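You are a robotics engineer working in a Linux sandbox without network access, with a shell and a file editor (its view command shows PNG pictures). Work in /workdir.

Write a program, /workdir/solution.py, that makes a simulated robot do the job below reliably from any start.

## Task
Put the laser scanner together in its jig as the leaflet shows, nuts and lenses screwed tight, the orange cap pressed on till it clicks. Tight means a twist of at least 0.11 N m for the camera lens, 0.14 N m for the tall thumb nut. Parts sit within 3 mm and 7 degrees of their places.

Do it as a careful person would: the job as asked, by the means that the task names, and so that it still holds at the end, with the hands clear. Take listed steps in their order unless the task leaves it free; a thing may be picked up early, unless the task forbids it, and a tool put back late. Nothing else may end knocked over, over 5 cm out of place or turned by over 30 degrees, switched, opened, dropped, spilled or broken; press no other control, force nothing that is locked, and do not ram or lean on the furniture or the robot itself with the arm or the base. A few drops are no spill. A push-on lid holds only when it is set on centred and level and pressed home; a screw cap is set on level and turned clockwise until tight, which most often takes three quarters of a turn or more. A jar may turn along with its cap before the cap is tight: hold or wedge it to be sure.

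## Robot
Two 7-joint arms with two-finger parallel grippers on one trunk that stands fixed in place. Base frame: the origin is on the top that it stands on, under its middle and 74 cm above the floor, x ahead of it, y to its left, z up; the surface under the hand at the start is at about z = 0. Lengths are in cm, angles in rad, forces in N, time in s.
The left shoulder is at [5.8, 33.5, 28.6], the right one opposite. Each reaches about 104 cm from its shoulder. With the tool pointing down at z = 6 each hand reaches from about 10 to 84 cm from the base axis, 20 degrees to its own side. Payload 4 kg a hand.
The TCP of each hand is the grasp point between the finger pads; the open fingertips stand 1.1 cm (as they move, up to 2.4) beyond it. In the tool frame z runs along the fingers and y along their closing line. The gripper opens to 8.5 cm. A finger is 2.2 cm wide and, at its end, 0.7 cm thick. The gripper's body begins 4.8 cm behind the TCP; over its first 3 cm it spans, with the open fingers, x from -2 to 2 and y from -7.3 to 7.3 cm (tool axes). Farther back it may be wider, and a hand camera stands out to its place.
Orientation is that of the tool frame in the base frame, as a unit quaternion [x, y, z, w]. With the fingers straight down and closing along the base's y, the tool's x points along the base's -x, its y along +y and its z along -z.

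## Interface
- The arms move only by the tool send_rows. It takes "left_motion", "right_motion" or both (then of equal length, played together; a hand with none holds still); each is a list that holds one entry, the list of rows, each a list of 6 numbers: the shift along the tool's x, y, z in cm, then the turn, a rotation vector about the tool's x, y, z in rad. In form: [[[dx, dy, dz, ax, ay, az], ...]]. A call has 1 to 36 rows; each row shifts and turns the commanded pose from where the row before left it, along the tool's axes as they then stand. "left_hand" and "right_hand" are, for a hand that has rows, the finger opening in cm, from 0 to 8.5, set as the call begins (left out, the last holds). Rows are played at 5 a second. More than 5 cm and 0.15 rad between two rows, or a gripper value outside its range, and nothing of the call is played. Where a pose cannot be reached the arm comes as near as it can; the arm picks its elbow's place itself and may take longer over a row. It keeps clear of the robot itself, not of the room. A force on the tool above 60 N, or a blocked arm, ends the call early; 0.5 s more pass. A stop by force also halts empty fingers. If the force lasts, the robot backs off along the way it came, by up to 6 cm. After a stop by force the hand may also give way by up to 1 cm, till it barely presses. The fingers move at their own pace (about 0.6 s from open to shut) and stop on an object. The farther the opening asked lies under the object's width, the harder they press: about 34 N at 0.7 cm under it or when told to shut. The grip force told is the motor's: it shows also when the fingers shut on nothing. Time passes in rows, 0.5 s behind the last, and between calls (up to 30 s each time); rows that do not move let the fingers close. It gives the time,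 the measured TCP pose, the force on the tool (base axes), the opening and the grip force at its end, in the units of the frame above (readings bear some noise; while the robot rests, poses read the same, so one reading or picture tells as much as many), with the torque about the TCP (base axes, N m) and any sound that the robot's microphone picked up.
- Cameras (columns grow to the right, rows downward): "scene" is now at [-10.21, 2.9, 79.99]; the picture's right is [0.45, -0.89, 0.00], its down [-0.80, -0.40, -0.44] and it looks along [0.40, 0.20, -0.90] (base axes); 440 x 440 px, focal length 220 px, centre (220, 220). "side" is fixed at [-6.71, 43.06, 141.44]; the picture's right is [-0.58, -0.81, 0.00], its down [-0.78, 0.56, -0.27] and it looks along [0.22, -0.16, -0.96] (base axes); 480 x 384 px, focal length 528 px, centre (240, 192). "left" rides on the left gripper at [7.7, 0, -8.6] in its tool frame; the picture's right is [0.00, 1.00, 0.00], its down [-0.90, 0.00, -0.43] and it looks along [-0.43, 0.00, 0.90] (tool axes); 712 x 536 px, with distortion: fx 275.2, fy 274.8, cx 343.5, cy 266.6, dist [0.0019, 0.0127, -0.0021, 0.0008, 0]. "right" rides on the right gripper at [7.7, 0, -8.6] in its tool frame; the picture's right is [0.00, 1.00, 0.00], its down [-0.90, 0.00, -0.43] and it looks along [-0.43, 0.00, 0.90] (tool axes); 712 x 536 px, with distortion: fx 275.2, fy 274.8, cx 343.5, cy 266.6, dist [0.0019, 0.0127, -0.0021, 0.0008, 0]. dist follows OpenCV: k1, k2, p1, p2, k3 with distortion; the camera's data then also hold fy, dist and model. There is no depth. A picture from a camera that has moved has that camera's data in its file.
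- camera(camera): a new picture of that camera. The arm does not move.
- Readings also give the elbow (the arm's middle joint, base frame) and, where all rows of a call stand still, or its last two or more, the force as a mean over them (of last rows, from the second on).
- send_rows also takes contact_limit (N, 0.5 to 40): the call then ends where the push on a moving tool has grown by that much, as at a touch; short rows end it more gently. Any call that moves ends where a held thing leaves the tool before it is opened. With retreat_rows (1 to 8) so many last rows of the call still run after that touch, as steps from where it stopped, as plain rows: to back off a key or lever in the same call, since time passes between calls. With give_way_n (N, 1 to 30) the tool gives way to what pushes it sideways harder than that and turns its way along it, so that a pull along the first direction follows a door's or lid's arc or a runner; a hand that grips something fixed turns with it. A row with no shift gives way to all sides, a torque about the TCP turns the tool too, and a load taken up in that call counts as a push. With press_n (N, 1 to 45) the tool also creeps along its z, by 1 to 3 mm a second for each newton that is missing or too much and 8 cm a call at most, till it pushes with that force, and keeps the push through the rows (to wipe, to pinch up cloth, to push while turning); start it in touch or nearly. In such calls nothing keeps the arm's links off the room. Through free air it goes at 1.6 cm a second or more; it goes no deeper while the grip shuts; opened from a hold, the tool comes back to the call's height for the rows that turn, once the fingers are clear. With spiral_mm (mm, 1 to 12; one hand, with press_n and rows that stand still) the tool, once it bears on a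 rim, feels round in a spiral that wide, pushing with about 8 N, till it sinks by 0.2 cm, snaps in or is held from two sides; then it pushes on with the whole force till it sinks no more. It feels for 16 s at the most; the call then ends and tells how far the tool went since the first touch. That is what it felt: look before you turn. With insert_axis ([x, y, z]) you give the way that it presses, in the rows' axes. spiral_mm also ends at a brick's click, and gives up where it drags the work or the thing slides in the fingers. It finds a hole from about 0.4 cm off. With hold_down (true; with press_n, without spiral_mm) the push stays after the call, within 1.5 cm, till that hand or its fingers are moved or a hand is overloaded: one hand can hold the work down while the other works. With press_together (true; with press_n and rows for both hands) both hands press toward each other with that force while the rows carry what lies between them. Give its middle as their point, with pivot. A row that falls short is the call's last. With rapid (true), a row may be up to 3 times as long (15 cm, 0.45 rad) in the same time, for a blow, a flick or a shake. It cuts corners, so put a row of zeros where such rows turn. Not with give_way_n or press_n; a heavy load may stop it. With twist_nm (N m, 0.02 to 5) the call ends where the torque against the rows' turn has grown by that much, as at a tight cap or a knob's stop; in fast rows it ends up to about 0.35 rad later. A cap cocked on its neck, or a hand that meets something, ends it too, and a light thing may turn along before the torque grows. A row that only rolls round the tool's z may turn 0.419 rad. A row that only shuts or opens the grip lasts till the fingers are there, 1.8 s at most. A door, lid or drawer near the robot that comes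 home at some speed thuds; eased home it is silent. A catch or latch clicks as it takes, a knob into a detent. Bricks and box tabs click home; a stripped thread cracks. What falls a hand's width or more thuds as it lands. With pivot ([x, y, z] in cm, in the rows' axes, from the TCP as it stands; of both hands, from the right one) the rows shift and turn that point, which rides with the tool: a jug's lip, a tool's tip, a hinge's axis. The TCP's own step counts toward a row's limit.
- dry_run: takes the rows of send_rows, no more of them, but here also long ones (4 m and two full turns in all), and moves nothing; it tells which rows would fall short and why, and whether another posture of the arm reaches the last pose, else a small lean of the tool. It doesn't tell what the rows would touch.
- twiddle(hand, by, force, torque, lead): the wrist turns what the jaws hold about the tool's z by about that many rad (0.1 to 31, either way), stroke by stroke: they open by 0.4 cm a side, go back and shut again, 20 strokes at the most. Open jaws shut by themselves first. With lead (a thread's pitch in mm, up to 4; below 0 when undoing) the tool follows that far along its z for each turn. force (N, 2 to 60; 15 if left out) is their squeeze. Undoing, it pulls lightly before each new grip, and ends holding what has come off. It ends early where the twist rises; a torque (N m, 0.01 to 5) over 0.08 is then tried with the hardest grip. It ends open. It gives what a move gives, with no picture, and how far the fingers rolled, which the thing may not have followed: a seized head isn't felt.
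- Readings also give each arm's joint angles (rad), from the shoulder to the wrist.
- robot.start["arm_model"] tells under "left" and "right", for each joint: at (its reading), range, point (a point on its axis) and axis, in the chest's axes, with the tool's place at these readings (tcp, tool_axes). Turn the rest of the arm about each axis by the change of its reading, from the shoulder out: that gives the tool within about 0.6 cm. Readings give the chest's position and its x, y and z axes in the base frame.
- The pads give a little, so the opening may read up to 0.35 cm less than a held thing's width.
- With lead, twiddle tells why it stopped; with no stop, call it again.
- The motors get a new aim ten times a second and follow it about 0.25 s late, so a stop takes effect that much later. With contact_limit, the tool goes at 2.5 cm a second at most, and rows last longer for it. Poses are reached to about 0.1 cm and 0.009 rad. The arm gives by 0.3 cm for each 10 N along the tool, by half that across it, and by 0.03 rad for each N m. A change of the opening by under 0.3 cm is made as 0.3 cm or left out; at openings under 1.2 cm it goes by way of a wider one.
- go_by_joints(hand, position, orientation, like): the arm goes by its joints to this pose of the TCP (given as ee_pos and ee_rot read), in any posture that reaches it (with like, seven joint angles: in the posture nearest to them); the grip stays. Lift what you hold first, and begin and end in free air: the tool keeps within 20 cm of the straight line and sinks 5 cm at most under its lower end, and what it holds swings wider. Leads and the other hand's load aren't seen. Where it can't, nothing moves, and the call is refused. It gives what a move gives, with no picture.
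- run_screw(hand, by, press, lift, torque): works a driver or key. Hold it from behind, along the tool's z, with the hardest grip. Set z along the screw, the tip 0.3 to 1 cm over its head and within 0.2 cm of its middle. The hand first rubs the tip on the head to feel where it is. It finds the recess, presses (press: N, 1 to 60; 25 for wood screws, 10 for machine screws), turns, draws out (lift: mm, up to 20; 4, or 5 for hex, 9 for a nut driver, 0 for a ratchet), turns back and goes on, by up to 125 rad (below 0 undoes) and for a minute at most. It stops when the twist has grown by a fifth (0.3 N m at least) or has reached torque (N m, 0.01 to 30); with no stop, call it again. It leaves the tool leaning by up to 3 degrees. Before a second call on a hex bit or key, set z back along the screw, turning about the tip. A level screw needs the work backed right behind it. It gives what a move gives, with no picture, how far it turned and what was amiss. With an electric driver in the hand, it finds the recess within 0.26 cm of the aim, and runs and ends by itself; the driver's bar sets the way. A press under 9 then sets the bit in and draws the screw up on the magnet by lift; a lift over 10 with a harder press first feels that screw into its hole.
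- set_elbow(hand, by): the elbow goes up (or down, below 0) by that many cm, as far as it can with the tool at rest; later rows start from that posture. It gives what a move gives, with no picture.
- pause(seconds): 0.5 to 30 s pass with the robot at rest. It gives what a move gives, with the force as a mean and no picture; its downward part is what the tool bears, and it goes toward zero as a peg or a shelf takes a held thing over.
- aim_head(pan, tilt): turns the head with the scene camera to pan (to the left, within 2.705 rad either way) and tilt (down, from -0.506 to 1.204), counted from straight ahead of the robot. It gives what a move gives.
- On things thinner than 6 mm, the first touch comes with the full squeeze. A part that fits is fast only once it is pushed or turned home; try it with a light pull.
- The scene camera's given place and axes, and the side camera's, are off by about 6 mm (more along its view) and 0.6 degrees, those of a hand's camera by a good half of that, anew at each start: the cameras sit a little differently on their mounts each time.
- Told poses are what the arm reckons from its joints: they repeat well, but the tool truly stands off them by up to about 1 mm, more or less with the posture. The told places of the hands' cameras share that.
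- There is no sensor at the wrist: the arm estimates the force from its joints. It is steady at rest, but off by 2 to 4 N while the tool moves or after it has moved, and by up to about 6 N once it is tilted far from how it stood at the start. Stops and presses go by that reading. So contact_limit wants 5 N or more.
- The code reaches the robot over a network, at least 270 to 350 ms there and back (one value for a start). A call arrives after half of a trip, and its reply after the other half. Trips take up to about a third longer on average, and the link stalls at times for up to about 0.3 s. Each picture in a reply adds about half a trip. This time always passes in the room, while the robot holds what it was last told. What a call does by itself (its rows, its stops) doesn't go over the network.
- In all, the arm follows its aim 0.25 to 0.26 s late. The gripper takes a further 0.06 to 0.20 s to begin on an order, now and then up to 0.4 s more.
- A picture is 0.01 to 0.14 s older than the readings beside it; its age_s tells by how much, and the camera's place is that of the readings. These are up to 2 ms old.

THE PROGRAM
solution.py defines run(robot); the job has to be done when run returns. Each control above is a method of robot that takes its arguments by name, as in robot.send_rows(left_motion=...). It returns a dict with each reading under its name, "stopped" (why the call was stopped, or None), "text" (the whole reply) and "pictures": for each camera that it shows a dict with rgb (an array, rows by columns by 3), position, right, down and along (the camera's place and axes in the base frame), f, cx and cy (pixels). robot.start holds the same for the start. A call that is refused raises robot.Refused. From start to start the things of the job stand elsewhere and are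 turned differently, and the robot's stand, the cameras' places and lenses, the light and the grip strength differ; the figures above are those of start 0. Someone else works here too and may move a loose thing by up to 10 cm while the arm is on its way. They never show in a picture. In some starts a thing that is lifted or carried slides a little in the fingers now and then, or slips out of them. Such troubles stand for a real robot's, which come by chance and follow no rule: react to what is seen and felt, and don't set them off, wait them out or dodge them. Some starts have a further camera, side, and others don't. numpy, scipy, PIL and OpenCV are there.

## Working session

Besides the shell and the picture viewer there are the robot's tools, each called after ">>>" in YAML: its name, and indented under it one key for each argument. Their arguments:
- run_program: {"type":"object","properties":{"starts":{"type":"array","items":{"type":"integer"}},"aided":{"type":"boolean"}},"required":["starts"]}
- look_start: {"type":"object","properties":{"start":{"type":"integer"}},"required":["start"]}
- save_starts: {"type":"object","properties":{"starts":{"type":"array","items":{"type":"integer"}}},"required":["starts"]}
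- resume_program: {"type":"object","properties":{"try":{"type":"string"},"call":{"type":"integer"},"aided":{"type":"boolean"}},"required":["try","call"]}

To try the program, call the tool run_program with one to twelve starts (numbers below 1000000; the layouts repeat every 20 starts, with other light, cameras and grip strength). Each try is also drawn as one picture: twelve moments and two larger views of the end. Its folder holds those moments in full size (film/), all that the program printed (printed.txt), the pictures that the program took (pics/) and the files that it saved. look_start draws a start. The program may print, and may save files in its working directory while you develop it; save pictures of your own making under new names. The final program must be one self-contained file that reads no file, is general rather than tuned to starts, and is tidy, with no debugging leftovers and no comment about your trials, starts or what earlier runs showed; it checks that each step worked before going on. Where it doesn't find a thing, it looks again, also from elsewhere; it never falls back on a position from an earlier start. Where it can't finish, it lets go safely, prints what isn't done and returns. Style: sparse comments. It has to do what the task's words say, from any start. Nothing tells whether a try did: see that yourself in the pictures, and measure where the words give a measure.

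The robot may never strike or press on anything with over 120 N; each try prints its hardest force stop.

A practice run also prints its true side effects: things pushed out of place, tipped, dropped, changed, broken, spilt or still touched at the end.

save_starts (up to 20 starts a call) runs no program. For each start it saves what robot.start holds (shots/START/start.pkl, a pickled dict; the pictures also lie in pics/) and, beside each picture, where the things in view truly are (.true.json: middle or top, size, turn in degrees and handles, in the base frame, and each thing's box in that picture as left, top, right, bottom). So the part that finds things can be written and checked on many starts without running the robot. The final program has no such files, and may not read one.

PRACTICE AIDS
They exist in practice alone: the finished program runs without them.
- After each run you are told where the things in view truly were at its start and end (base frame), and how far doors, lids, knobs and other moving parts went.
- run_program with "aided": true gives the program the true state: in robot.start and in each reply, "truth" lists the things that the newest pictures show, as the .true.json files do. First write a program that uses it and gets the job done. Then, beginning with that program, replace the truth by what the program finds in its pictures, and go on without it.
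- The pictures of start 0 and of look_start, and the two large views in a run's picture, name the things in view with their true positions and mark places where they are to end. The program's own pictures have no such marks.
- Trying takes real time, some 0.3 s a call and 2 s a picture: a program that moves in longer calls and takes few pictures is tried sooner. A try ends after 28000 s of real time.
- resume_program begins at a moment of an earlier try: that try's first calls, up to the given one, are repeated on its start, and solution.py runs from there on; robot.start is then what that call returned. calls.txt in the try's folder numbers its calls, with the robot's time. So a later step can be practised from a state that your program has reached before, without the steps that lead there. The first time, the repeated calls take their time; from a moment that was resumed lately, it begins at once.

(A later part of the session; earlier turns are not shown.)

```bash
cd /workdir && cat src/e_vision.py
```

```text
# ---------------------------------------------------------------- pictures

def lookup(image, u, v, mode=cv2.INTER_LINEAR):
    return cv2.remap(image, np.float32(u), np.float32(v), mode)


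def colour_odds():
    """For each colour code, the log likelihood of each colour against that of a pixel at large."""
    a, b, light = grid(*[1.5 * np.sinh((np.arange(56) - 27.5) / 6.2)] * 2, 3.85 + np.arange(32) / 10)
    density = []
    for a0, b0, slant, length, width, level, scatter in COLOURS.values():
        z = (a - a0 + 1j * (b - b0)) * np.exp(-1j * slant)
        chroma = (1 + ((z.real / length) ** 2 + (z.imag / width) ** 2) / 4) ** -3 / (length * width)
        density.append(chroma * (1 + ((light - level) / scatter) ** 2 / 8) ** -4.5 / scatter)
    anything = 0.3 * density[0] + 0.15 * density[1] + 0.35 * density[2] + 0.2 * np.mean(density, 0) + 2e-4
    return np.float32(np.log(np.array(density) / anything))


ODDS = colour_odds()


def colour_codes(rgb):
    """Code the pixels by colour, with the green mat as the measure of light and cast."""
    r, g, b = sample = np.float32(rgb[:rgb.shape[0] * 2 // 3:4, ::4]).reshape(-1, 3).T
    mat = (g > 1.1 * r) & (g < 1.9 * r) & (g > b) & (g > 60) & (g < 250)
    gain = MAT_RGB / np.median(sample[:, mat], 1) if mat.mean() > 0.03 else np.ones(3)
    r, g, b = np.moveaxis(np.float32(rgb) * np.float32(gain), -1, 0)
    burnt = (rgb[..., 1] > 251) & (rgb[..., 0] > 225)
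    total = r + g + b + 45
    i, j = (np.clip(np.arcsinh(np.where(burnt, white, 100 * (c - g) / total) / 1.5) * 6.2 + 28, 0, 55).astype(np.int32)
            for c, white in zip((r, b), COLOURS["white"]))
    return (i * 56 + j) * 32 + np.clip(np.log(total) * 10 - 38, 0, 31).astype(np.int32)


class View:
    """A picture without distortion. Its camera is at carrier @ mount; calibration refines mount in place."""

    def __init__(self, picture, mount=None, width=None):
        self.f = np.array([picture["f"], picture.get("fy", picture["f"])])
        self.centre = np.array([picture["cx"], picture["cy"]])
        self.rgb = np.ascontiguousarray(picture["rgb"])
        self.clear = np.ones(self.rgb.shape[:2], np.uint8)
        if picture.get("dist") is not None:
            K = np.r_[np.c_[np.diag(self.f), self.centre], [UP]]
            self.rgb, self.clear = (cv2.undistort(a, K, np.asarray(picture["dist"], float)) for a in (self.rgb, self.clear))
        axes = Rotation.from_matrix(np.transpose([picture[k] for k in ("right", "down", "along")])).as_matrix()
        self.mount = np.eye(4) if mount is None else mount
        self.carrier = pose(axes, picture["position"]) @ (np.eye(4) if mount is None else inv(MOUNT))
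        if width is not None:
            for x0, x1, corners in gripper_pieces(width)[:9]:
                self.hide(apply(self.carrier, np.array([(x, y, z) for x in (x0, x1) for y, z in corners])))
        self.clear = cv2.erode(self.clear, np.ones((9, 9), np.uint8), borderValue=0)
        self.codes = colour_codes(self.rgb)

    def silhouette(self, points):
        """The pixels of the convex body with these corners."""
        seen = apply(inv(self.camera), points)
        before, behind = seen[seen[:, 2] > 1], seen[seen[:, 2] <= 1, None]
        cuts = behind + (before - behind) * (1 - behind[..., 2:]) / (before - behind)[..., 2:]
        mask = np.zeros_like(self.clear)
        if len(before):
            corners = np.int32(np.round(self.pixels(np.r_[before, cuts.reshape(-1, 3)])))
            cv2.fillConvexPoly(mask, cv2.convexHull(corners), 1)
        return mask

    def hide(self, points):
        self.clear[self.silhouette(points) > 0] = 0

    @property
    def camera(self):
        return self.carrier @ self.mount

    def pixels(self, seen):
        return seen[..., :2] / np.maximum(seen[..., 2:], 0.5) * self.f + self.centre

    def project(self, points):
        return self.pixels(apply(inv(self.camera), points))

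    def index(self, uv):
        return tuple(np.moveaxis(np.clip(uv[..., ::-1] + 0.5, 0, np.array(self.clear.shape) - 1).astype(int), -1, 0))

    def shows(self, uv):
        return self.clear[self.index(uv)] > 0

    def rays(self, uv):
        return unit(column((uv - self.centre) / self.f, 1.0)) @ self.camera[:3, :3].T

    def explained(self, things):
        """For each pixel, how well it has a colour that the things put there or close by."""
        rows = [np.zeros((0, 4))]
        for thing in things:
            seen, skin = inv(self.camera) @ thing.T, thing.kind.skin
            if self.shows(self.pixels(apply(seen, thing.kind.hull))).any():
                facing = np.sum((inv(seen)[:3, 3] - skin[:, :3]) * skin[:, 3:6], 1) > 0
                rows.append(np.c_[apply(seen, skin[facing, :3]), thing.kind.paint[facing]])
        rows = np.concatenate(rows)
        rows = rows[np.argsort(-rows[:, 2])]
        i, j = self.index(self.pixels(rows[:, :3]))
        paint = np.zeros(np.array(self.codes.shape) // 3 + 1, np.uint8)
        paint[i // 3, j // 3] = rows[:, 3]
        odds = np.zeros(self.codes.shape, np.float32)
        for colour in np.unique(paint)[1:]:
            near = cv2.dilate(np.uint8(paint == colour), np.ones((3, 3))).repeat(3, 0).repeat(3, 1)
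            where = near[:odds.shape[0], :odds.shape[1]] > 0
            odds[where] = np.maximum(odds[where], ODDS[colour, self.codes[where]] + 1)
        return odds


class EdgeMatch:
    """The steps in colour found across the visible edges of a shape in one view."""

    def __init__(self, view, shape, T, reach, others=()):
        self.view, self.shape = view, shape
        seen = inv(view.camera) @ T
        self.eye = inv(seen)[:3, 3]
        edges = shape.edges(self.eye)
        uv = view.pixels(apply(seen, edges[:, :3]))
        tangent = view.pixels(apply(seen, edges[:, :3] + 0.01 * edges[:, 3:])) - uv
        index = np.flatnonzero(view.shows(uv))
        for other, U in [(shape, T), *others]:
            points = apply(inv(U) @ T, edges[index, :3])
            index = index[~other.blocks(points, unit((inv(U) @ view.camera)[:3, 3] - points))]
        self.index, self.points, self.uv = index, edges[index, :3], uv[index]
        along = unit(tangent[index])
        self.normal = along[:, ::-1] * [-1, 1]
        self.scale = view.f[0] / np.maximum(apply(seen, self.points)[:, 2], 1)
        self.length = np.minimum(norm(tangent[index]) * 100 * shape.spacing / 3, 1)
        self.offsets = self.strengths = np.zeros((len(index), 1))
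        if len(index):
            n = int(2 * reach * np.median(self.scale)) + 7
            at = self.uv[:, None] + np.arange(-n, n + 1)[:, None] * 0.5 * self.normal[:, None]
            colours = sum(np.float32(lookup(view.rgb, *np.moveaxis(at + k * along[:, None], -1, 0))) for k in (-1.2, 0, 1.2))
            colours = np.sqrt(colours / 3 + 12)
            step = norm(colours[:, 4:] + colours[:, 3:-1] - colours[:, 1:-3] - colours[:, :-4]) / 2
            a, b, c = step[:, :-2], step[:, 1:-1], step[:, 2:]
            peak = (b >= a) & (b > c) & view.shows(at[:, 3:-3])
            self.offsets = 0.5 * (np.arange(3 - n, n - 2) + peak * 0.5 * (a - c) / np.minimum(a - 2 * b + c, -1e-6))
            self.strengths = peak * b * b / (b * b + 0.25)

    def moved(self, seen, points=None):
        """How many pixels the edges lie across from where they were matched."""
        uv = self.view.pixels(apply(seen, self.points if points is None else points))
        return np.sum((uv - self.uv) * self.normal, -1)

    def targets(self, now, tolerance):
        """For each edge point the likeliest step, and its weight."""
        sigma = np.maximum(tolerance * self.scale, 0.7)[:, None]
        weights = self.strengths * np.exp(-0.5 * ((self.offsets - now[:, None]) / sigma) ** 2)
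        best = np.arange(len(now)), weights.argmax(1)
        return self.offsets[best], weights[best] * self.length


def solve_edges(matches, seen, sigma, spent, reach):
    """The parameters x at which the poses seen(x), one for each match, put the edges on their steps.

    spent + x is held near zero, with the standard deviations sigma.
    """
    x = np.zeros(len(sigma))
    probes = np.r_[[x], 1e-3 * np.eye(len(x))]
    for tolerance in np.geomspace(reach / 1.5, 0.03, 6):
        H, g = np.diag(sigma ** -2.0), -(spent + x) * sigma ** -2.0
        for match, T in zip(matches, seen(x + probes)):
            now = match.moved(T)
            target, weight = match.targets(now[0], tolerance)
            J = (now[1:] - now[0]) * 1e3
            H, g = H + J * weight @ J.T, g + J * weight @ (target - now[0])
        x = x + np.linalg.solve(H, g)
    return x


# ---------------------------------------------------------------- finding things

class Evidence:
    """How much more each pixel of a view looks like a kind's colours than like what is known to be there."""

    def __init__(self, view, kind, known, allowed):
        self.view, self.kind, self.allowed = view, kind, allowed
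        explained = view.explained([thing for thing in known if not thing.kind.name.endswith("board")])
        colours, self.layer = np.unique(kind.colour, return_inverse=True)
        mat = ODDS[:2].max(0)
        odds = [2 * mat if c == 0 else np.maximum(3 * ODDS[c], -2 * np.exp(mat)) if kind.name.endswith("board") else ODDS[c]
                for c in colours]
        self.maps = np.int8([np.tanh((row.take(view.codes) - explained) / 2 + 0.15) * 120 for row in odds]) | 1
        self.maps *= (view.clear > 0) & ((explained == 0) | bool(kind.leans))
        K = np.r_[np.c_[np.diag(view.f), view.centre + 0.5], [UP]]
        self.matrix = np.float32(K @ inv(view.camera)[:3])

    def score(self, T, every=1, bare=True):
        """For each pose the evidence under its bare points, and the share of it that is in sight."""
        T = np.float32(T)
        eye = (np.float32(self.view.camera[:3, 3]) - T[:, :3, 3])[:, None] @ T[:, :3, :3]
        weights = self.kind.weights[(eye[:, 0] @ np.float32(EYES.T)).argmax(1), ::every]
        x, y, z = np.moveaxis(spread(self.matrix @ T, self.kind.points[::every]), -1, 0)
        _, rows, columns = self.maps.shape
        z = np.maximum(z, 0.01)
        u, v = np.clip(x / z, 0, columns - 1).astype(np.int32), np.clip(y / z, 0, rows - 1).astype(np.int32)
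        values = self.maps.take((np.int32(self.layer[::every] * rows) + v) * columns + u) * bare
        return np.array([np.sum(weights * values, 1) * every / 120, np.sum(weights * (values != 0), 1) / (weights.sum(1) + 1e-6)])

    def guesses(self, n, relief):
        """Poses at rest that put some point of the kind on some pixel of that point's colour."""
        kind = self.kind
        likely = np.maximum(self.maps[:, ::2, ::2] / np.float32(120), 0) ** 3
        likely[0] *= kind.colour.min() > 0
        eye, rays = self.view.camera[:3, 3], self.view.rays(2.0 * np.transpose(grid(*map(np.arange, likely.shape[1:])))[:, ::-1])
        ground = eye + rays * (eye[2] - 2) / np.maximum(-rays[:, 2:], 0.01)
        likely *= self.allowed(ground).reshape(likely.shape[1:])
        likely /= np.sqrt(likely.sum((1, 2), keepdims=True) + 20)
        layer, pixel = np.divmod(draw(likely.ravel() + 1e-9, n), len(rays))
        T, rays = kind.orientations(n), rays[pixel]
        odds = kind.weights[((-rays[:, None] @ T[:, :3, :3])[:, 0] @ EYES.T).argmax(1)] + 1e-6
        point = kind.points[(odds * (self.layer == layer[:, None]) * RNG.random(odds.shape)).argmax(1)]
        offset = (T[:, :3, :3] @ point[..., None])[..., 0]
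        T[:, 2, 3] = kind.shape.height / 2 + 0.4
        for _ in range(2):
            reach = (T[:, 2, 3] + offset[:, 2] - eye[2]) / np.minimum(rays[:, 2], -0.1)
            T[:, :2, 3] = (eye + reach[:, None] * rays - offset)[:, :2]
            T = relief.rested(kind, T)
        return T


def distinct(kind, T, scores, places, turns):
    """The best poses at so many places, with up to so many different turns at each."""
    kept, order = [], np.argsort(-scores)
    while len(order) and places:
        here = norm(T[order, :3, 3] - T[order[0], :3, 3]) < 1.2 + kind.shape.radius / 3
        local, order, places = order[here], order[~here], places - 1
        for _ in range(turns):
            if len(local):
                kept.append(local[0])
                local = local[kind.gap(T[local], T[local[0]])[1] > 0.4]
    return T[kept]


FREE, LEVEL = np.array([0.4, 0.4, 0.4, 0.3, 0.3, 0.3]), np.array([0.5, 0.5, 0.005, 1e-4, 1e-4, 0.3])


def refine(things, views, others=(), sigma=FREE, reaches=(0.35, 0.18, 0.08), axes=np.eye(3)):
    """Fit things as one body to the edges in the views, with sigma along the axes.

    Returns the motion that does it, and the lengths of their edges borne out and in sight.
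    """
    frame, motion, spent, pairs = pose(axes, things[0].place), np.eye(4), np.zeros(6), []
    for thing in things:
        hull = apply(thing.T, thing.kind.hull)
        near = [other for other in [*things, *others] if other is not thing
                and other.kind.shape.distance(apply(inv(other.T), hull[::4])).min() < 3]
        pairs += [(view, thing, near) for view in views if view.shows(view.project(hull)).any()]

    def after(step):
        return frame @ nudge(np.eye(4), spent + step) @ inv(frame)

    for reach in reaches:
        matches = [EdgeMatch(view, thing.kind.shape, motion @ thing.T, reach,
                             [(other.kind.shape, motion @ other.T if other in things else other.T) for other in near])
                   for view, thing, near in pairs]
        bodies = [(inv(view.camera), thing.T) for view, thing, _ in pairs]
        step = solve_edges(matches, lambda x: [A @ M @ T for M in [after(x)] for A, T in bodies], sigma, spent, reach)
        motion, spent = after(step), spent + step
    support = [(match.targets(match.moved(A @ motion @ T), 0.03)[1].sum(), match.length.sum())
               for match, (A, T) in zip(matches, bodies)]
    return motion, np.sum(support + [(0, 5)], 0)


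def pad_offset(view):
    """The shift of the camera that puts the light sides of the open pads where the picture has them."""
    shifts = np.transpose(grid(np.arange(-1, 1, 0.06), np.arange(-1, 1, 0.06), np.arange(-1.3, 1.3, 0.1)))
    y, z = grid(np.ravel([[4.33 * b, 4.47 * b, 4.88 * b, 5.02 * b] for b in BOTH]), [-2.7, -2.46, -1.6, -0.8, 0])
    uv = view.pixels(apply(inv(view.mount), np.c_[1.1 + 0 * y, y, z] - shifts[:, None]))
    light = np.log(9 + lookup(np.float32(view.rgb[..., 1]), uv[..., 0], uv[..., 1])).reshape(-1, 2, 4, 5)
    inside = light[:, :, 1:3, 1:]
    steps = [inside[:, :, 0] - light[:, :, 0, 1:], inside[:, :, 1] - light[:, :, 3, 1:], inside[..., 0] - light[:, :, 1:3, 0]]
    return shifts[sum(np.minimum(step.mean(-1), 0.5 + step.mean(-1) / 5).min(1) for step in steps).argmax()]


def calibrate(jig, views, mounts):
    """Fit the jig and the hand cameras' mounts together, to the jig's edges and those of the open pads."""
    sigma = np.array([0.5, 0.5, 0.05] + [0.3, 0.3, 0.4, 0.006, 0.006, 0.006] * len(mounts))
    columns, spent = {id(mount): slice(3 + 6 * i, 9 + 6 * i) for i, mount in enumerate(mounts)}, 0 * sigma
    for mount in mounts:
        offsets = [pad_offset(view) for view in views if view.mount is mount][:3]
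        spent[columns[id(mount)]][:3] = offset = np.median(offsets or [np.zeros(3)], 0)
        mount[:3, 3] += offset
    unmasked = list(map(copy.copy, views))
    for view in unmasked:
        view.clear = np.ones_like(view.clear)

    def seen(x):
        T = jig.T @ flat(x[:, 0], x[:, 1], 0, x[:, 2])
        tools = [inv(nudge(view.mount, x[:, columns[id(view.mount)]])) for view in views]
        return [tool @ inv(view.carrier) @ T for tool, view in zip(tools, views)] + tools

    for reach in (0.8, 0.5, 0.3, 0.12, 0.08):
        matches = [EdgeMatch(view, jig.kind.shape, jig.T, reach) for view in views]
        matches += [EdgeMatch(view, PADS, view.carrier, 0.03) for view in unmasked]
        step = solve_edges(matches, seen, sigma, spent, reach)
        jig.T, spent = jig.T @ flat(step[0], step[1], 0, step[2]), spent + step
        for mount in mounts:
            mount[:] = nudge(mount, step[columns[id(mount)]])


class Judge:
    """Rates poses of a kind by the colours and edges in some views, among the things that are known."""

    def __init__(self, kind, views, known, allowed=lambda places: places[:, 2] < np.inf, resting=True):
        self.kind, self.views, self.known, self.allowed = kind, views, known, allowed
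        self.relief = Relief(known if kind.leans and resting else [])
        self.evidence = [Evidence(view, kind, known, allowed) for view in views]
        self.leeway = 1.6 * (kind.leans and not any("board" in thing.kind.name for thing in known)) if resting else np.inf

    def score(self, T, every=1):
        bare = self.relief.over(spread(T, self.kind.points[::every]), 0.2) > -0.1
        total, sight = sum(evidence.score(T, every, bare) for evidence in self.evidence)
        hull = spread(T, self.kind.hull)
        amiss = np.maximum(-self.relief.over(hull, -0.4).min(-1), self.relief.over(hull, 0.2).min(-1) - self.leeway)
        return total / (sight + 1) - 0.4 * np.maximum(amiss - 0.2, 0) - 10 * ~self.allowed(T[:, :3, 3])

    def fit(self, T, *how):
        """The thing at the best pose near T, with its merit."""
        motion, (borne, length) = refine([Thing(self.kind, T)], self.views, self.known, *how)
        T = motion @ T
        colour = max(self.score(T[None])[0], 0)
        return Thing(self.kind, T, colour ** 0.4 * borne / length * (length / 100) ** 0.15 * self.kind.odds(T))


def climb(judge, T, reaches, places, turns):
    """Shake poses about, keeping those whose colours fit best."""
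    kind, scores = judge.kind, judge.score(T, 4)
    levers = np.array([norm(np.delete(kind.hull, k, 1)).max() for k in range(3)])
    for stage, reach in enumerate(reaches):
        T = distinct(kind, T, scores, places * max(4 - stage // 2, 1), turns + 3)
        steps = RNG.normal(size=(min(1800 // len(T), 50), len(T), 6)) * reach * np.r_[1, 1, 0.4, 1 / levers]
        steps *= (RNG.random(steps.shape) < 0.6) * [1, 1, 1, kind.leans > 0, kind.leans > 0, 1]
        steps[0] = 0
        steps[..., 3:] = (T[:, :3, :3] @ steps[..., 3:, None])[..., 0]
        tries = nudge(np.tile(T, (len(steps), 1, 1)), steps.reshape(-1, 6))
        tries[len(T)::5] = judge.relief.rested(kind, kind.levelled(tries[len(T)::5]))
        scores = judge.score(tries, 3 if reach > 0.16 else 1).reshape(len(steps), -1)
        T, scores = tries[scores.argmax(0) * len(T) + np.arange(len(T))], scores.max(0)
    good = scores > 0.2 * max(scores.max(), 0)
    return list(distinct(kind, T[good], scores[good], places, turns))


def settle(judge, start):
    """Fits near a pose: a free one, and one that rests on a face."""
    kind, found = judge.kind, []
    if kind.leans:
        found.append(judge.fit(start))
        start = found[0].T
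    level = min((judge.relief.rested(kind, kind.levelled(start[None]), margin)[0] for margin in (-0.4, 0)),
                key=lambda T: gap(T, start)[0])
    if gap(level, start)[1] < 0.4 and not judge.leeway:
        found.append(judge.fit(level, LEVEL, (0.35, 0.18, 0.08) if kind.leans else (1.2, 0.5, 0.15)))
        found[-1].merit *= 1.08
    return found


def search(kind, views, known, allowed, places, turns, hints=()):
    """Look for a kind by its colours, then by its edges. Returns candidates with their merits."""
    judge = Judge(kind, views, known, allowed)
    T = np.concatenate([e.guesses((2000 + 1000 * places) // len(views), judge.relief) for e in judge.evidence])
    starts = climb(judge, T, np.geomspace(0.3 + kind.shape.radius / 6, 0.08, 12), places, turns)
    if not kind.leans:
        starts = [T @ turn("z", k * PI / 2) for T in starts for k in range(4)]
    if kind.spin == 4:
        starts += [T @ turn("z", PI / 4) for T in starts[::turns]]
    found = [thing for T in starts + [T for T in hints if allowed(T[None, :3, 3])[0]] for thing in settle(judge, T)]
    for _ in range(2) if found and kind.leans and kind.shape.radius > 5 else ():
        best = max(found, key=lambda thing: thing.merit).T
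        for T in climb(judge, best @ turn("z", [0, PI]), np.geomspace(0.7, 0.08, 8), 1, 2):
            found += settle(judge, T)
    return found


def overlap(a, b):
    return min(p.kind.shape.distance(apply(inv(p.T) @ q.T, 0.9 * q.kind.hull)).min() for p, q in ((a, b), (b, a))) < -0.1


def find(names, views, known, allowed, hints=(), least=0.2):
    """Find the named things, letting them vie for the places."""
    hints = [*hints, *[Thing(KINDS[name], board.T @ T) for board in known if board.kind.name == "casing board"
                       for name, T in HOLDERS.items()]]
    candidates = []
    for kind in map(KINDS.get, dict.fromkeys(names)):
        starts = [hint.T for hint in hints if hint.kind is kind]
        candidates += search(kind, views, known, allowed, names.count(kind.name) + 3, 4 if kind.leans else 1, starts)
    found, names = [], list(names)
    for thing in sorted(candidates, key=lambda thing: -thing.merit):
        if thing.merit > least and thing.kind.name in names and not any(
                overlap(thing, other) or norm(thing.place - other.place) < 1.8 for other in found):
            found.append(thing)
            names.remove(thing.kind.name)
    return found
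```

```bash
cd /workdir && cat src/a_geometry.py src/b_arm.py src/c_shapes.py src/d_parts.py
```

```text
"""Assemble the laser scanner in its jig. Lengths are in cm, poses are 4x4 matrices."""
import copy
import functools
from collections import namedtuple

import cv2
import numpy as np
from scipy.sparse.csgraph import dijkstra
from scipy.spatial.transform import Rotation

PI = np.pi
UP = np.array([0.0, 0.0, 1.0])
RNG = np.random.default_rng(0)
cv2.setNumThreads(1)


class Setback(Exception):
    """A step did not come off and may be tried afresh."""


class Slip(Setback):
    """What was held has left the fingers."""


# ---------------------------------------------------------------- geometry

def norm(v):
    return np.linalg.norm(v, axis=-1)


def unit(v):
    v = np.asarray(v, float)
    return v / np.maximum(norm(v), 1e-9)[..., None]


def wrap(angle):
    return (angle + PI) % (2 * PI) - PI


def pose(R=None, p=(0, 0, 0)):
    R, p = np.eye(3) if R is None else R, np.asarray(p, float)
    T = np.zeros(np.broadcast_shapes(R.shape[:-2], p.shape[:-1]) + (4, 4))
    T[..., :3, :3], T[..., :3, 3], T[..., 3, 3] = R, p, 1
    return T


def shift(x=0.0, y=0.0, z=0.0):
    return pose(p=np.stack(np.broadcast_arrays(x, y, z), -1))


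def turn(axis, angle):
    angle = np.asarray(angle, float)
    i, j = (("xyz".index(axis) + k) % 3 for k in (1, 2))
    T = np.tile(np.eye(4), angle.shape + (1, 1))
    T[..., i, i] = T[..., j, j] = np.cos(angle)
    T[..., j, i], T[..., i, j] = np.sin(angle), -np.sin(angle)
    return T


def inv(T):
    R = np.swapaxes(T[..., :3, :3], -1, -2)
    return pose(R, -(R @ T[..., :3, 3:])[..., 0])


def apply(T, points):
    return points @ np.swapaxes(T[..., :3, :3], -1, -2) + T[..., None, :3, 3]


def spread(poses, points):
    """A fast and coarse apply() for many poses."""
    T = np.float32(poses)
    moved = (T[:, :3, :3].reshape(-1, 3) @ np.float32(points).T).reshape(len(T), 3, len(points)) + T[:, :3, 3:]
    return np.swapaxes(moved, 1, 2)


def rotation(vector):
    return Rotation.from_rotvec(vector).as_matrix()


def rotvec(R):
    return Rotation.from_matrix(R[..., :3, :3]).as_rotvec()


def nudge(T, step):
    """Shift T by step[:3] and turn it about its own origin by step[3:], in base axes."""
    return pose(rotation(step[..., 3:]) @ T[..., :3, :3], T[..., :3, 3] + step[..., :3])


def raised(T, height):
    return shift(z=height) @ T


def gap(A, B):
    """Distance and angle between two poses."""
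    trace = np.sum(A[..., :3, :3] * B[..., :3, :3], (-1, -2))
    return norm(A[..., :3, 3] - B[..., :3, 3]), np.arccos(np.clip((trace - 1) / 2, -1, 1))


def yaw_of(T):
    return np.arctan2(T[..., 1, 0], T[..., 0, 0])


def tilt_of(T):
    return np.arccos(np.clip(T[..., 2, 2], -1, 1))


def flat(x, y, z, yaw):
    return shift(x, y, z) @ turn("z", yaw)


def line(A, B, step=4.0, angle=0.13):
    """Poses on the straight way from A (left out) to B."""
    way = np.r_[B[:3, 3] - A[:3, 3], rotvec(B @ inv(A))]
    n = int(max(norm(way[:3]) / step, norm(way[3:]) / angle)) + 1
    return nudge(A, np.arange(1, n + 1)[:, None] / n * way)


def grid(*axes):
    return [a.ravel() for a in np.meshgrid(*axes, indexing="ij")]


# ---------------------------------------------------------------- arms

SIDES = {"left": 1, "right": -1}
UPPER_ARM, FOREARM, HAND = 42.08, 31.435, 30.95
JOINT_SIGNS = {"left": np.array([-1, 1, 1, 1, 1, 1, 1]), "right": np.array([1, 1, -1, 1, -1, 1, -1])}
JOINT_LIMITS = np.array([3.054, 2.199, 3.054, 2.53, 3.054, 2.042, 3.054])
LINKS = np.array([[0, 0.54, 0], [0, 0.635, 21.04], [0, -0.64, 21.04], [0, -0.635, 20.84],
                  [0, -0.02, 10.595], [0, -0.015, 16.745], [0, 0, 14.205]])
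FLANGE = turn("z", PI)
DOWN = turn("y", PI)
MOUNT = shift(7.7, 0, -8.6) @ turn("y", -0.4451) @ turn("z", PI / 2)


def shoulder(side):
    return np.array([6.0, 33.0 * SIDES[side], 28.6])


def forward(side, q):
    """The frames of the seven joints and of the tool, along the first axis."""
    q = np.asarray(q) * JOINT_SIGNS[side]
    frames = [pose(p=np.broadcast_to(shoulder(side), q.shape[:-1] + (3,)))]
    for i, link in enumerate(LINKS * [1, SIDES[side], 1]):
        frames.append(frames[-1] @ turn("zy"[i % 2], q[..., i]) @ pose(p=link))
    frames[-1] = frames[-1] @ FLANGE
    return np.array(frames)


def inverse(side, T, swivel):
    """Joint angles for tool poses, with the elbow swung from straight up by swivel."""
    wrist = T[..., :3, 3] - HAND * T[..., :3, 2] - shoulder(side)
    cosine = (norm(wrist) ** 2 - UPPER_ARM ** 2 - FOREARM ** 2) / (2 * UPPER_ARM * FOREARM)
    bend = np.arccos(np.clip(cosine, -1, 1))
    lift = np.arctan2(FOREARM * np.sin(bend), UPPER_ARM + FOREARM * np.cos(bend))[..., None]
    across = unit(np.cross(UP, wrist))
    out = np.cos(swivel) * np.cross(unit(wrist), across) + np.sin(swivel) * across
    upper = np.cos(lift) * unit(wrist) + np.sin(lift) * out
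    sign = np.where(np.sum(upper[..., :2] * wrist[..., :2], -1) < 0, -1, 1)
    q1, q2 = np.arctan2(sign * upper[..., 1], sign * upper[..., 0]), sign * np.arccos(upper[..., 2])
    A = turn("z", q1) @ turn("y", q2)
    fore = (inv(A)[..., :3, :3] @ (wrist - UPPER_ARM * upper)[..., None])[..., 0]
    q3 = np.arctan2(fore[..., 1], fore[..., 0])
    M = inv(A @ turn("z", q3) @ turn("y", bend)) @ T @ FLANGE
    sign = np.where(M[..., 0, 2] < 0, -1, 1)
    q = [q1, q2, q3, bend, np.arctan2(sign * M[..., 1, 2], sign * M[..., 0, 2]), sign * tilt_of(M),
         np.arctan2(sign * M[..., 2, 1], -sign * M[..., 2, 0])]
    return np.stack(q, -1) * JOINT_SIGNS[side]


def slack(q):
    """How far postures are from the joints' ends; negative where they won't do."""
    margins = JOINT_LIMITS - np.abs(q) - [0.1, 0.1, 0.1, 0.015, 0.1, 0.1, 0.1]
    return np.minimum((margins * [1, 1, 1, 4, 1, 1, 1]).min(-1), q[..., 3] - 0.3)


def follow(side, q, path):
    """The postures that the arm takes along a path of rows: it moves its joints least."""
    postures = []
    for T in path:
        for _ in range(2):
            frames = forward(side, q)
            axes = np.array([frames[i, :3, 2 - i % 2] for i in range(7)]) * JOINT_SIGNS[side][:, None]
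            J = np.r_[np.cross(axes, frames[7, :3, 3] - frames[:7, :3, 3]).T / 100, axes.T]
            error = np.r_[(T - frames[7])[:3, 3] / 100, rotvec(T @ inv(frames[7]))]
            q = q + J.T @ np.linalg.solve(J @ J.T + 1e-5 * np.eye(6), error)
        postures.append(q)
    return np.array(postures)


def limbs(side, q):
    """Points along the arm, from its shoulder to the back of the gripper."""
    joints = np.moveaxis(forward(side, q)[[1, 3, 5, 6], ..., :3, 3], 0, -2)
    weights = np.array([np.interp(np.r_[0:1:6j, 1.2:2:5j, 2.33:3:3j], range(4), row) for row in np.eye(4)])
    return weights.T @ joints


# ---------------------------------------------------------------- shapes

def box(colour, size_x, size_y, z0, z1, x=0.0, y=0.0, wall=0.0, corner=0.0):
    """An upright prism on a rounded rectangle; with a wall it is a frame or tube."""
    return colour, (x, y, (z0 + z1) / 2, size_x / 2, size_y / 2, (z1 - z0) / 2, corner, wall)


def rod(colour, diameter, z0, z1, x=0.0, y=0.0, wall=0.0):
    return box(colour, diameter, diameter, z0, z1, x, y, wall, diameter / 2)


def spot(colour, diameter, z, x=0.0, y=0.0):
    return rod(colour, diameter, z - 0.01, z + 0.01, x, y)


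def outline(hx, hy, corner, spacing):
    """Points, outward normals and lengths along a rounded rectangle."""
    points, normals, lengths = [], [], []
    for k, (a, b) in enumerate([(hx, hy), (hy, hx)] * 2):
        R = turn("z", k * PI / 2)[:2, :2]
        for size, curved in ((2 * (b - corner), False), (corner * PI / 2, True)):
            if size < 0.01:
                continue
            n = int(size / spacing + 0.37) + 1
            s = (np.arange(n) + 0.5) / n
            out = np.c_[np.cos(s * curved * PI / 2), np.sin(s * curved * PI / 2)]
            at = [a - corner, b - corner] + corner * out if curved else np.c_[a + 0 * s, size * (s - 0.5)]
            points.append(at @ R.T), normals.append(out @ R.T), lengths.append(np.full(n, size / n))
    return np.concatenate(points), np.concatenate(normals), np.concatenate(lengths)


def column(xy, z):
    return np.c_[xy, np.broadcast_to(z, len(xy))]


def sphere(n):
    z = 1 - (2 * np.arange(n) + 1) / n
    angle = np.arange(n) * 2.39996
    return np.c_[np.sqrt(1 - z * z) * np.cos(angle), np.sqrt(1 - z * z) * np.sin(angle), z]


class Shape:
    """A union of prisms, given from its foot up. Its origin is at half its height."""

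    def __init__(self, height, prisms, spacing=0.25):
        self.height, self.spacing = height, spacing
        self.colours = [colour for colour, _ in prisms]
        self.prisms = np.array([numbers for _, numbers in prisms]) - np.eye(8)[2] * height / 2
        self.low = (self.prisms[:, :3] - self.prisms[:, 3:6]).min(0)
        self.high = (self.prisms[:, :3] + self.prisms[:, 3:6]).max(0)
        self.radius = norm(np.maximum(self.high, -self.low))
        self.rims, self.barrels = self._edges()

    def distance(self, points):
        P = self.prisms.astype(np.float32)
        x, y, z = (np.abs(np.float32(points[..., None, k]) - P[:, k]) - P[:, 3 + k] for k in range(3))
        x, y = x + P[:, 6], y + P[:, 6]
        side = np.hypot(np.maximum(x, 0), np.maximum(y, 0)) + np.minimum(np.maximum(x, y), 0) - P[:, 6]
        side = np.where(P[:, 7] > 0, np.abs(side + P[:, 7] / 2) - P[:, 7] / 2, side)
        return (np.hypot(np.maximum(side, 0), np.maximum(z, 0)) + np.minimum(np.maximum(side, z), 0)).min(-1)

    def blocks(self, points, directions):
        """Whether rays from these points run into the shape."""
        along, hit = np.full(points.shape[:-1], 0.06), False
        for k in range(14):
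            distance = self.distance(points + along[..., None] * directions)
            hit = hit | (distance < -0.008)
            along = along + np.maximum(distance + 0.03, 0.04 + 0.025 * k)
        return hit

    def _walls(self, spacing):
        for index, (x, y, z, hx, hy, hz, corner, wall) in enumerate(self.prisms):
            for inset in {0.0, wall}:
                size = hx - inset, hy - inset, max(corner - inset, 0)
                yield index, np.array([x, y]), z, hz, size, -1 if inset else 1, outline(*size, spacing)

    def _edges(self):
        """Points with tangents on the fixed edges, and the round walls whose edges depend on the view."""
        rims, barrels = [], []
        for _, middle, z, hz, (hx, hy, corner), sign, (at, out, _) in self._walls(self.spacing):
            for level in (z + hz, z - hz) if hz > 0.02 else (z,):
                rims.append(np.c_[column(middle + at, level), column(out[:, ::-1] * [-1, 1], 0)])
            n = int(2 * hz / self.spacing + 0.37)
            for level in z + hz * ((2 * np.arange(n) + 1) / max(n, 1) - 1):
                if corner == 0:
                    corners = middle + np.transpose(grid([-hx, hx], [-hy, hy]))
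                    rims.append(np.c_[column(corners, level), np.tile(UP, (4, 1))])
                elif corner > hx - 0.01 and sign > 0:
                    barrels.append([*middle, level, hx])
        rims = np.concatenate(rims)
        return rims[self.distance(rims[:, :3]) > -0.02], np.array(barrels).reshape(-1, 4)

    def edges(self, eye):
        """Edge points and tangents for an eye in the shape's frame, hidden ones included."""
        towards = eye[:2] - self.barrels[:, :2]
        angle = np.arctan2(towards[:, 1], towards[:, 0])
        spread = np.arccos(np.minimum(self.barrels[:, 3] / norm(towards), 1))
        found = [self.rims]
        for a in (angle + spread, angle - spread):
            at = self.barrels[:, :3] + self.barrels[:, 3:] * np.c_[np.cos(a), np.sin(a), 0 * a]
            found.append(np.c_[at, np.tile(UP, (len(a), 1))])
        return np.concatenate(found)

    def surface(self, spacing):
        """Rows of point, normal, area and prism number that cover the outside."""
        rows = []
        for index, middle, z, hz, (hx, hy, corner), sign, (at, out, lengths) in self._walls(spacing):
            n = int(2 * hz / spacing) + 1
            for level in z + hz * ((2 * np.arange(n) + 1) / n - 1) if hz > 0.02 else ():
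                rows.append(np.c_[column(middle + at, level), column(sign * out, 0), column(lengths * 2 * hz / n, index)])
            if sign > 0:
                depth = self.prisms[index, 7] or min(hx, hy)
                n = int(depth / spacing) + 1
                for inset in (np.arange(n) + 0.5) * depth / n:
                    at, out, lengths = outline(hx - inset, hy - inset, max(corner - inset, 0), spacing)
                    for up in (1, -1):
                        rows.append(np.c_[column(middle + at, z + up * hz), column(0 * out, up), column(lengths * depth / n, index)])
        rows = np.concatenate(rows)
        return rows[self.distance(rows[:, :3] + 0.005 * rows[:, 3:6]) > 0]


def fingertip(width):
    """How far the fingertips stand beyond the TCP."""
    return np.interp(width, [0, 1.5, 3, 4.5, 5.85, 7.2, 8.5], [2.4, 2.42, 2.36, 2.19, 1.92, 1.56, 1.09])


def gripper_pieces(width):
    """The gripper as convex slabs in the tool frame: (x from, x to, outline in y and z)."""
    h, t = width / 2, fingertip(width)
    knuckle = np.interp(width, [0, 3, 8.5], [-6.0, -6.6, -8.5])
    finger = [(-1.1, 1.1, [(h, t), (h + 0.72, t), (h + 0.72, t - 3.8), (h, t - 3.8)]),
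              (-0.8, 0.8, [(h + 0.7, t - 0.7), (h + 1.35, t - 0.8), (h + 1.45, t - 3.8), (h + 0.7, t - 3.8)]),
              (-1.4, 1.4, [(h + 0.1, t - 3.75), (h + 3.1, t - 3.9), (6.9, knuckle), (3, -9), (1, -6)]),
              (-1.95, 1.95, [(h + 0.1, t - 4.2), (h + 1.2, t - 3.8), (h + 1.5, t - 4.8), (2, -8), (0.7, -7)])]
    mirrored = [(a, b, [(-y, z) for y, z in corners]) for a, b, corners in finger]
    body = [(-1.95, 1.95, 3.8, -4.7, -10), (-3.8, 3.8, 3.8, -9.4, -20), (-5.6, -3.2, 1.6, -7.8, -11.8),
            (6.4, 9.8, 1.7, -8.0, -11.8), (3.5, 8.1, 4.6, -13.6, -16)]
    return finger + mirrored + [(a, b, [(y, z0), (y, z1), (-y, z1), (-y, z0)]) for a, b, y, z0, z1 in body]




# ---------------------------------------------------------------- the things

BOTH = (1, -1)
PLATE = 1.38
CAMERA_X, STUD_X, CARD_Y, BATTERY_Y = 7.2, 3.1, 1.84, -1.88

# Red and blue less green in percent, the slant of their scatter, its length and width; log brightness, its scatter.
COLOURS = {
    "mat": (-8.9, -2.0, 0.34, 0.8, 0.3, 6.18, 0.2), "dim mat": (-12.5, -2.8, 0.25, 3.0, 0.7, 5.5, 0.45),
    "white": (-0.9, 0.4, 0.11, 0.5, 0.3, 6.47, 0.24),
    "grey": (-1.5, 2.0, 2.81, 0.6, 0.5, 6.28, 0.2), "steel": (-1.8, 1.4, 0.28, 1.6, 0.6, 6.2, 0.33),
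    "case": (-2.4, 1.9, 2.73, 0.9, 0.5, 5.93, 0.34), "shade": (-3.9, 3.4, 2.97, 2.6, 1.9, 5.07, 0.51),
    "black": (-2.1, 2.4, 0.15, 2.5, 1.4, 5.3, 0.45), "hole": (-3.4, 1.9, 0.14, 2.6, 2.2, 4.3, 0.42),
    "navy": (-3.4, 12.3, 1.82, 5.5, 0.8, 5.48, 0.31), "yellow": (6.1, -23.6, 1.76, 6.3, 0.8, 6.21, 0.25),
    "card": (-19.9, -10.6, 0.53, 9.2, 1.4, 5.24, 0.5), "green": (-29.9, -17.4, 0.54, 8.8, 1.2, 5.5, 0.44),
    "teal": (-23.4, 1.4, 3.13, 6.4, 0.7, 5.85, 0.42), "brass": (4.8, -18.2, 1.72, 7.9, 3.5, 5.74, 0.43),
    "orange": (20.3, -12.2, 2.33, 8.0, 1.8, 5.98, 0.3), "violet": (0.0, 29.5, 2.0, 8.5, 2.3, 5.93, 0.2),
    "red": (35.2, -1.1, 3.09, 11.0, 0.9, 5.68, 0.25), "blue": (-9.4, 18.2, 2.13, 6.4, 1.1, 5.99, 0.36)}
MAT_RGB = np.array([125, 170, 160])

SHAPES = {
    "jig": Shape(2.4, [
        box("grey", 25, 11, 0, PLATE, corner=0.6), box("yellow", 0.73, 4.6, PLATE, 2.37, 10.49),
        *[box("yellow", 0.73, 1.4, PLATE, 2.37, -10.49, 1.6 * b) for b in BOTH],
        *[box("yellow", 3, 0.75, PLATE, 2.37, 7.5 * a, 3.375 * b) for a in BOTH for b in BOTH]], 0.3),
    "optics board": Shape(2.0, [
        box("white", 24, 26, 0, 0.8, corner=0.6), rod("white", 2.76, 0.8, 2.0, 0, 9, 0.4),
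        *[rod("white", 2.55, 0.8, 1.46, 7.5 * a, -8.5, 0.4) for a in BOTH]], 0.35),
    "casing board": Shape(1.6, [
        box("white", 24, 26, 0, 0.8, corner=0.6), box("white", 8, 2, 0.8, 1.6, -6, -10, 0.4),
        box("white", 8.6, 1.3, 0.8, 1.6, 5.5, -10, 0.4), *[box("white", 0.8, 5.4, 0.8, 1.6, x, 8.4) for x in (-7, 8)]], 0.35),
    "shell": Shape(5.0, [
        box("case", 20, 5.8, 0, 1.33, wall=0.3), box("shade", 19.8, 5.6, 0.03, 0.3), box("brass", 1.4, 1.1, 0.3, 1.0, -10.7),
        rod("shade", 2.4, 0.3, 1.3, wall=0.26), box("green", 8.35, 1.03, 0.3, 1.18, 0, CARD_Y, 0.28),
        box("teal", 7.58, 1.6, 0.3, 1.11, 0, BATTERY_Y, 0.27),
        *[box("shade", 3.72, 3.72, 0.3, 1.25, CAMERA_X * a, 0, 0.3) for a in BOTH],
        *[rod("brass", 1.0, 0.3, 2.88, STUD_X * a) for a in BOTH], *[rod("steel", 0.6, 2.88, 5.0, STUD_X * a) for a in BOTH]]),
    "cover": Shape(2.2, [
        box("case", 20, 5.8, 0, 2.2), spot("hole", 1.25, 2.2),
        *[spot("hole", size, 2.2, x * a) for size, x in ((2.36, CAMERA_X), (0.6, STUD_X)) for a in BOTH]]),
    "card": Shape(2.5, [box("card", 7.6, 0.3, 0, 2.5),
                        *[box("black", size, 0.32, 1.2, 2.05, x) for size, x in ((1.15, -2.2), (1.75, 0), (1.15, 2.2))]], 0.2),
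    "battery": Shape(2.5, [box("teal", 7, 1, 0, 2.5)], 0.2),
    "laser": Shape(4.2, [rod("red", 1.8, 0, 2.55), rod("brass", 1.22, 2.55, 4.2)], 0.17),
    "camera": Shape(4.2, [box("steel", 3, 3, 0, 2.55), rod("black", 2.3, 2.55, 4.2, wall=0.33)], 0.17),
    "nut": Shape(2.3, [rod("steel", 1.3, 0, 1.15), rod("steel", 2.2, 1.15, 2.3), spot("black", 0.6, 0), spot("black", 0.6, 2.3)], 0.15),
    "ring": Shape(0.9, [rod("blue", 4.2, 0, 0.9, wall=0.86)], 0.17),
    "cap": Shape(1.4, [rod("orange", 2.1, 0, 1.4), spot("violet", 1.12, 1.4)], 0.15),
    "lens": Shape(3.3, [rod("steel", 1.5, 0, 0.82), rod("black", 2.8, 0.82, 3.3), spot("navy", 2.05, 3.3)], 0.17),
}

PADS = Shape(0, [box("grey", 0.012, 0.55, -2.58, 0.81, 1.1, 4.675 * b) for b in BOTH], 0.3)
HOLDERS = {"card": shift(5.5, -10, 1.25), "battery": shift(-6, -10, 1.25)}
EYES = sphere(120)
FACES = np.array([np.eye(4), turn("x", PI), *[turn("x", PI / 2) @ turn("z", k * PI / 2) for k in range(4)]])


def draw(weights, n):
    """Evenly spread picks in proportion to the weights."""
    total = np.cumsum(weights)
    return np.searchsorted(total, (np.arange(n) + 0.5) / n * total[-1])


class Kind:
    """A shape with its turns that look alike (spin 0: round) and the odds of resting on each face."""

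    def __init__(self, name, spin, faces=(1, 0, 0, 0, 0, 0), leans=0.6):
        self.name, self.spin, self.faces, self.leans = name, spin, np.array(faces) / sum(faces), leans
        self.shape = shape = SHAPES[name]
        self.alikes = turn("z", np.linspace(0, 2 * PI, spin or 1, endpoint=False))
        if name == "battery":
            self.alikes = np.r_[self.alikes, self.alikes @ FACES[1]]
        self.skin = skin = shape.surface(0.15)
        self.hull = skin[draw(skin[:, 6] * (1 + 3 * (skin[:, 5] < 0)), int(100 + 30 * shape.radius)), :3]
        self.paint = colour = np.array([list(COLOURS).index(c) for c in shape.colours])[skin[:, 7].astype(int)]
        area = skin[:, 6] * ((skin[:, 5] > -1) | (self.faces[0] < 1))
        chosen = draw(area / np.sqrt(np.bincount(colour, area)[colour]), 360)
        points, self.colour, normals = skin[chosen, :3], colour[chosen], skin[chosen, 3:6]
        if not leans:
            halo = column(outline(*shape.high[:2] + 0.8, 0, 0.7)[0], shape.low[2])
            points, normals = np.r_[points, halo], np.r_[normals, np.tile(UP, (len(halo), 1))]
            self.colour = np.r_[self.colour, np.zeros(len(halo), int)]
        self.points = np.float32(points)
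        self.weights = np.float32([~shape.blocks(points + 0.02 * normals, eye) * np.maximum(normals @ eye, 0) for eye in EYES])
        self.weights /= self.weights.sum(1)[EYES[:, 2] > 0].mean()

    def gap(self, A, B):
        """Distance and angle between poses, where turns that look alike count for nothing."""
        if not self.spin:
            return gap(A, B)[0], np.arccos(np.clip(np.sum(A[..., :3, 2] * B[..., :3, 2], -1), -1, 1))
        return gap(A, B)[0], np.min([gap(A, B @ S)[1] for S in self.alikes], 0)

    def odds(self, T):
        """A discount on lying upside down, for kinds that hardly ever do."""
        return 0.7 if T[2, 2] < -0.7 and not self.faces[1] and len(self.alikes) <= max(self.spin, 1) else 1.0

    def levelled(self, T):
        """Poses turned the short way onto their nearest face."""
        R = T[:, :3, :3]
        up = R[:, 2]
        face = np.eye(3)[np.abs(up).argmax(1)] * np.sign(up)
        if not self.spin:
            face = np.where(np.abs(up[:, 2:]) > 0.7, UP * np.sign(up), unit(up * [1, 1, 0]))
        axis = np.cross(face, up)
        return pose(R @ rotation(unit(axis) * np.arcsin(np.minimum(norm(axis), 1))[:, None]), T[:, :3, 3])

    def orientations(self, n):
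        lean = RNG.uniform(0, self.leans, n) * (RNG.random(n) < 0.4)
        yaws = turn("z", RNG.uniform(0, 2 * PI, (2, n)))
        return yaws[0] @ turn("x", lean) @ yaws[1] @ FACES[RNG.choice(6, n, p=self.faces)]


TUMBLES = (10, 3, 2, 2, 2, 2)
KINDS = {kind.name: kind for kind in [
    Kind("jig", 1, leans=0), Kind("optics board", 1, leans=0), Kind("casing board", 1, leans=0),
    Kind("shell", 1, leans=0.5), Kind("cover", 2, leans=0.3), Kind("card", 2, (3, 0, 1, 0, 1, 0)),
    Kind("battery", 2, (4, 0, 4, 1, 0, 0)), Kind("laser", 0, TUMBLES), Kind("ring", 0), Kind("cap", 0, TUMBLES),
    Kind("lens", 0, TUMBLES), Kind("camera", 4, TUMBLES), Kind("nut", 0, TUMBLES)]}


class Thing:
    def __init__(self, kind, T, merit=1.0):
        self.kind, self.T, self.merit = kind, T, merit

    @property
    def place(self):
        return self.T[:3, 3]


class Relief:
    """The heights of things over the table."""
    CELL, CORNER, SIZE = 0.2, np.array([-15.0, -90.0]), (520, 1000)

    def __init__(self, things):
        self.heights = np.zeros(self.SIZE, np.float32)
        for thing in things:
            points = apply(thing.T, thing.kind.skin[:, :3])
            np.maximum.at(self.heights.reshape(-1), self.cells(points), np.float32(points[:, 2]))
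        self.grown = {}

    def cells(self, points):
        i, j = (np.clip((points[..., k] - self.CORNER[k]) / self.CELL, 0, self.SIZE[k] - 1).astype(int) for k in (0, 1))
        return i * self.SIZE[1] + j

    def over(self, points, margin):
        """The heights of points over the things, widened by the margin (below 0: narrowed)."""
        if margin not in self.grown:
            disc = cv2.getStructuringElement(cv2.MORPH_ELLIPSE, (2 * round(abs(margin) / self.CELL) + 1,) * 2)
            self.grown[margin] = (cv2.dilate if margin > 0 else cv2.erode)(self.heights, disc)
        return points[..., 2] - self.grown[margin].take(self.cells(points))

    def rested(self, kind, T, margin=-0.4):
        return raised(T, -self.over(spread(T, kind.hull), margin).min(-1))
```

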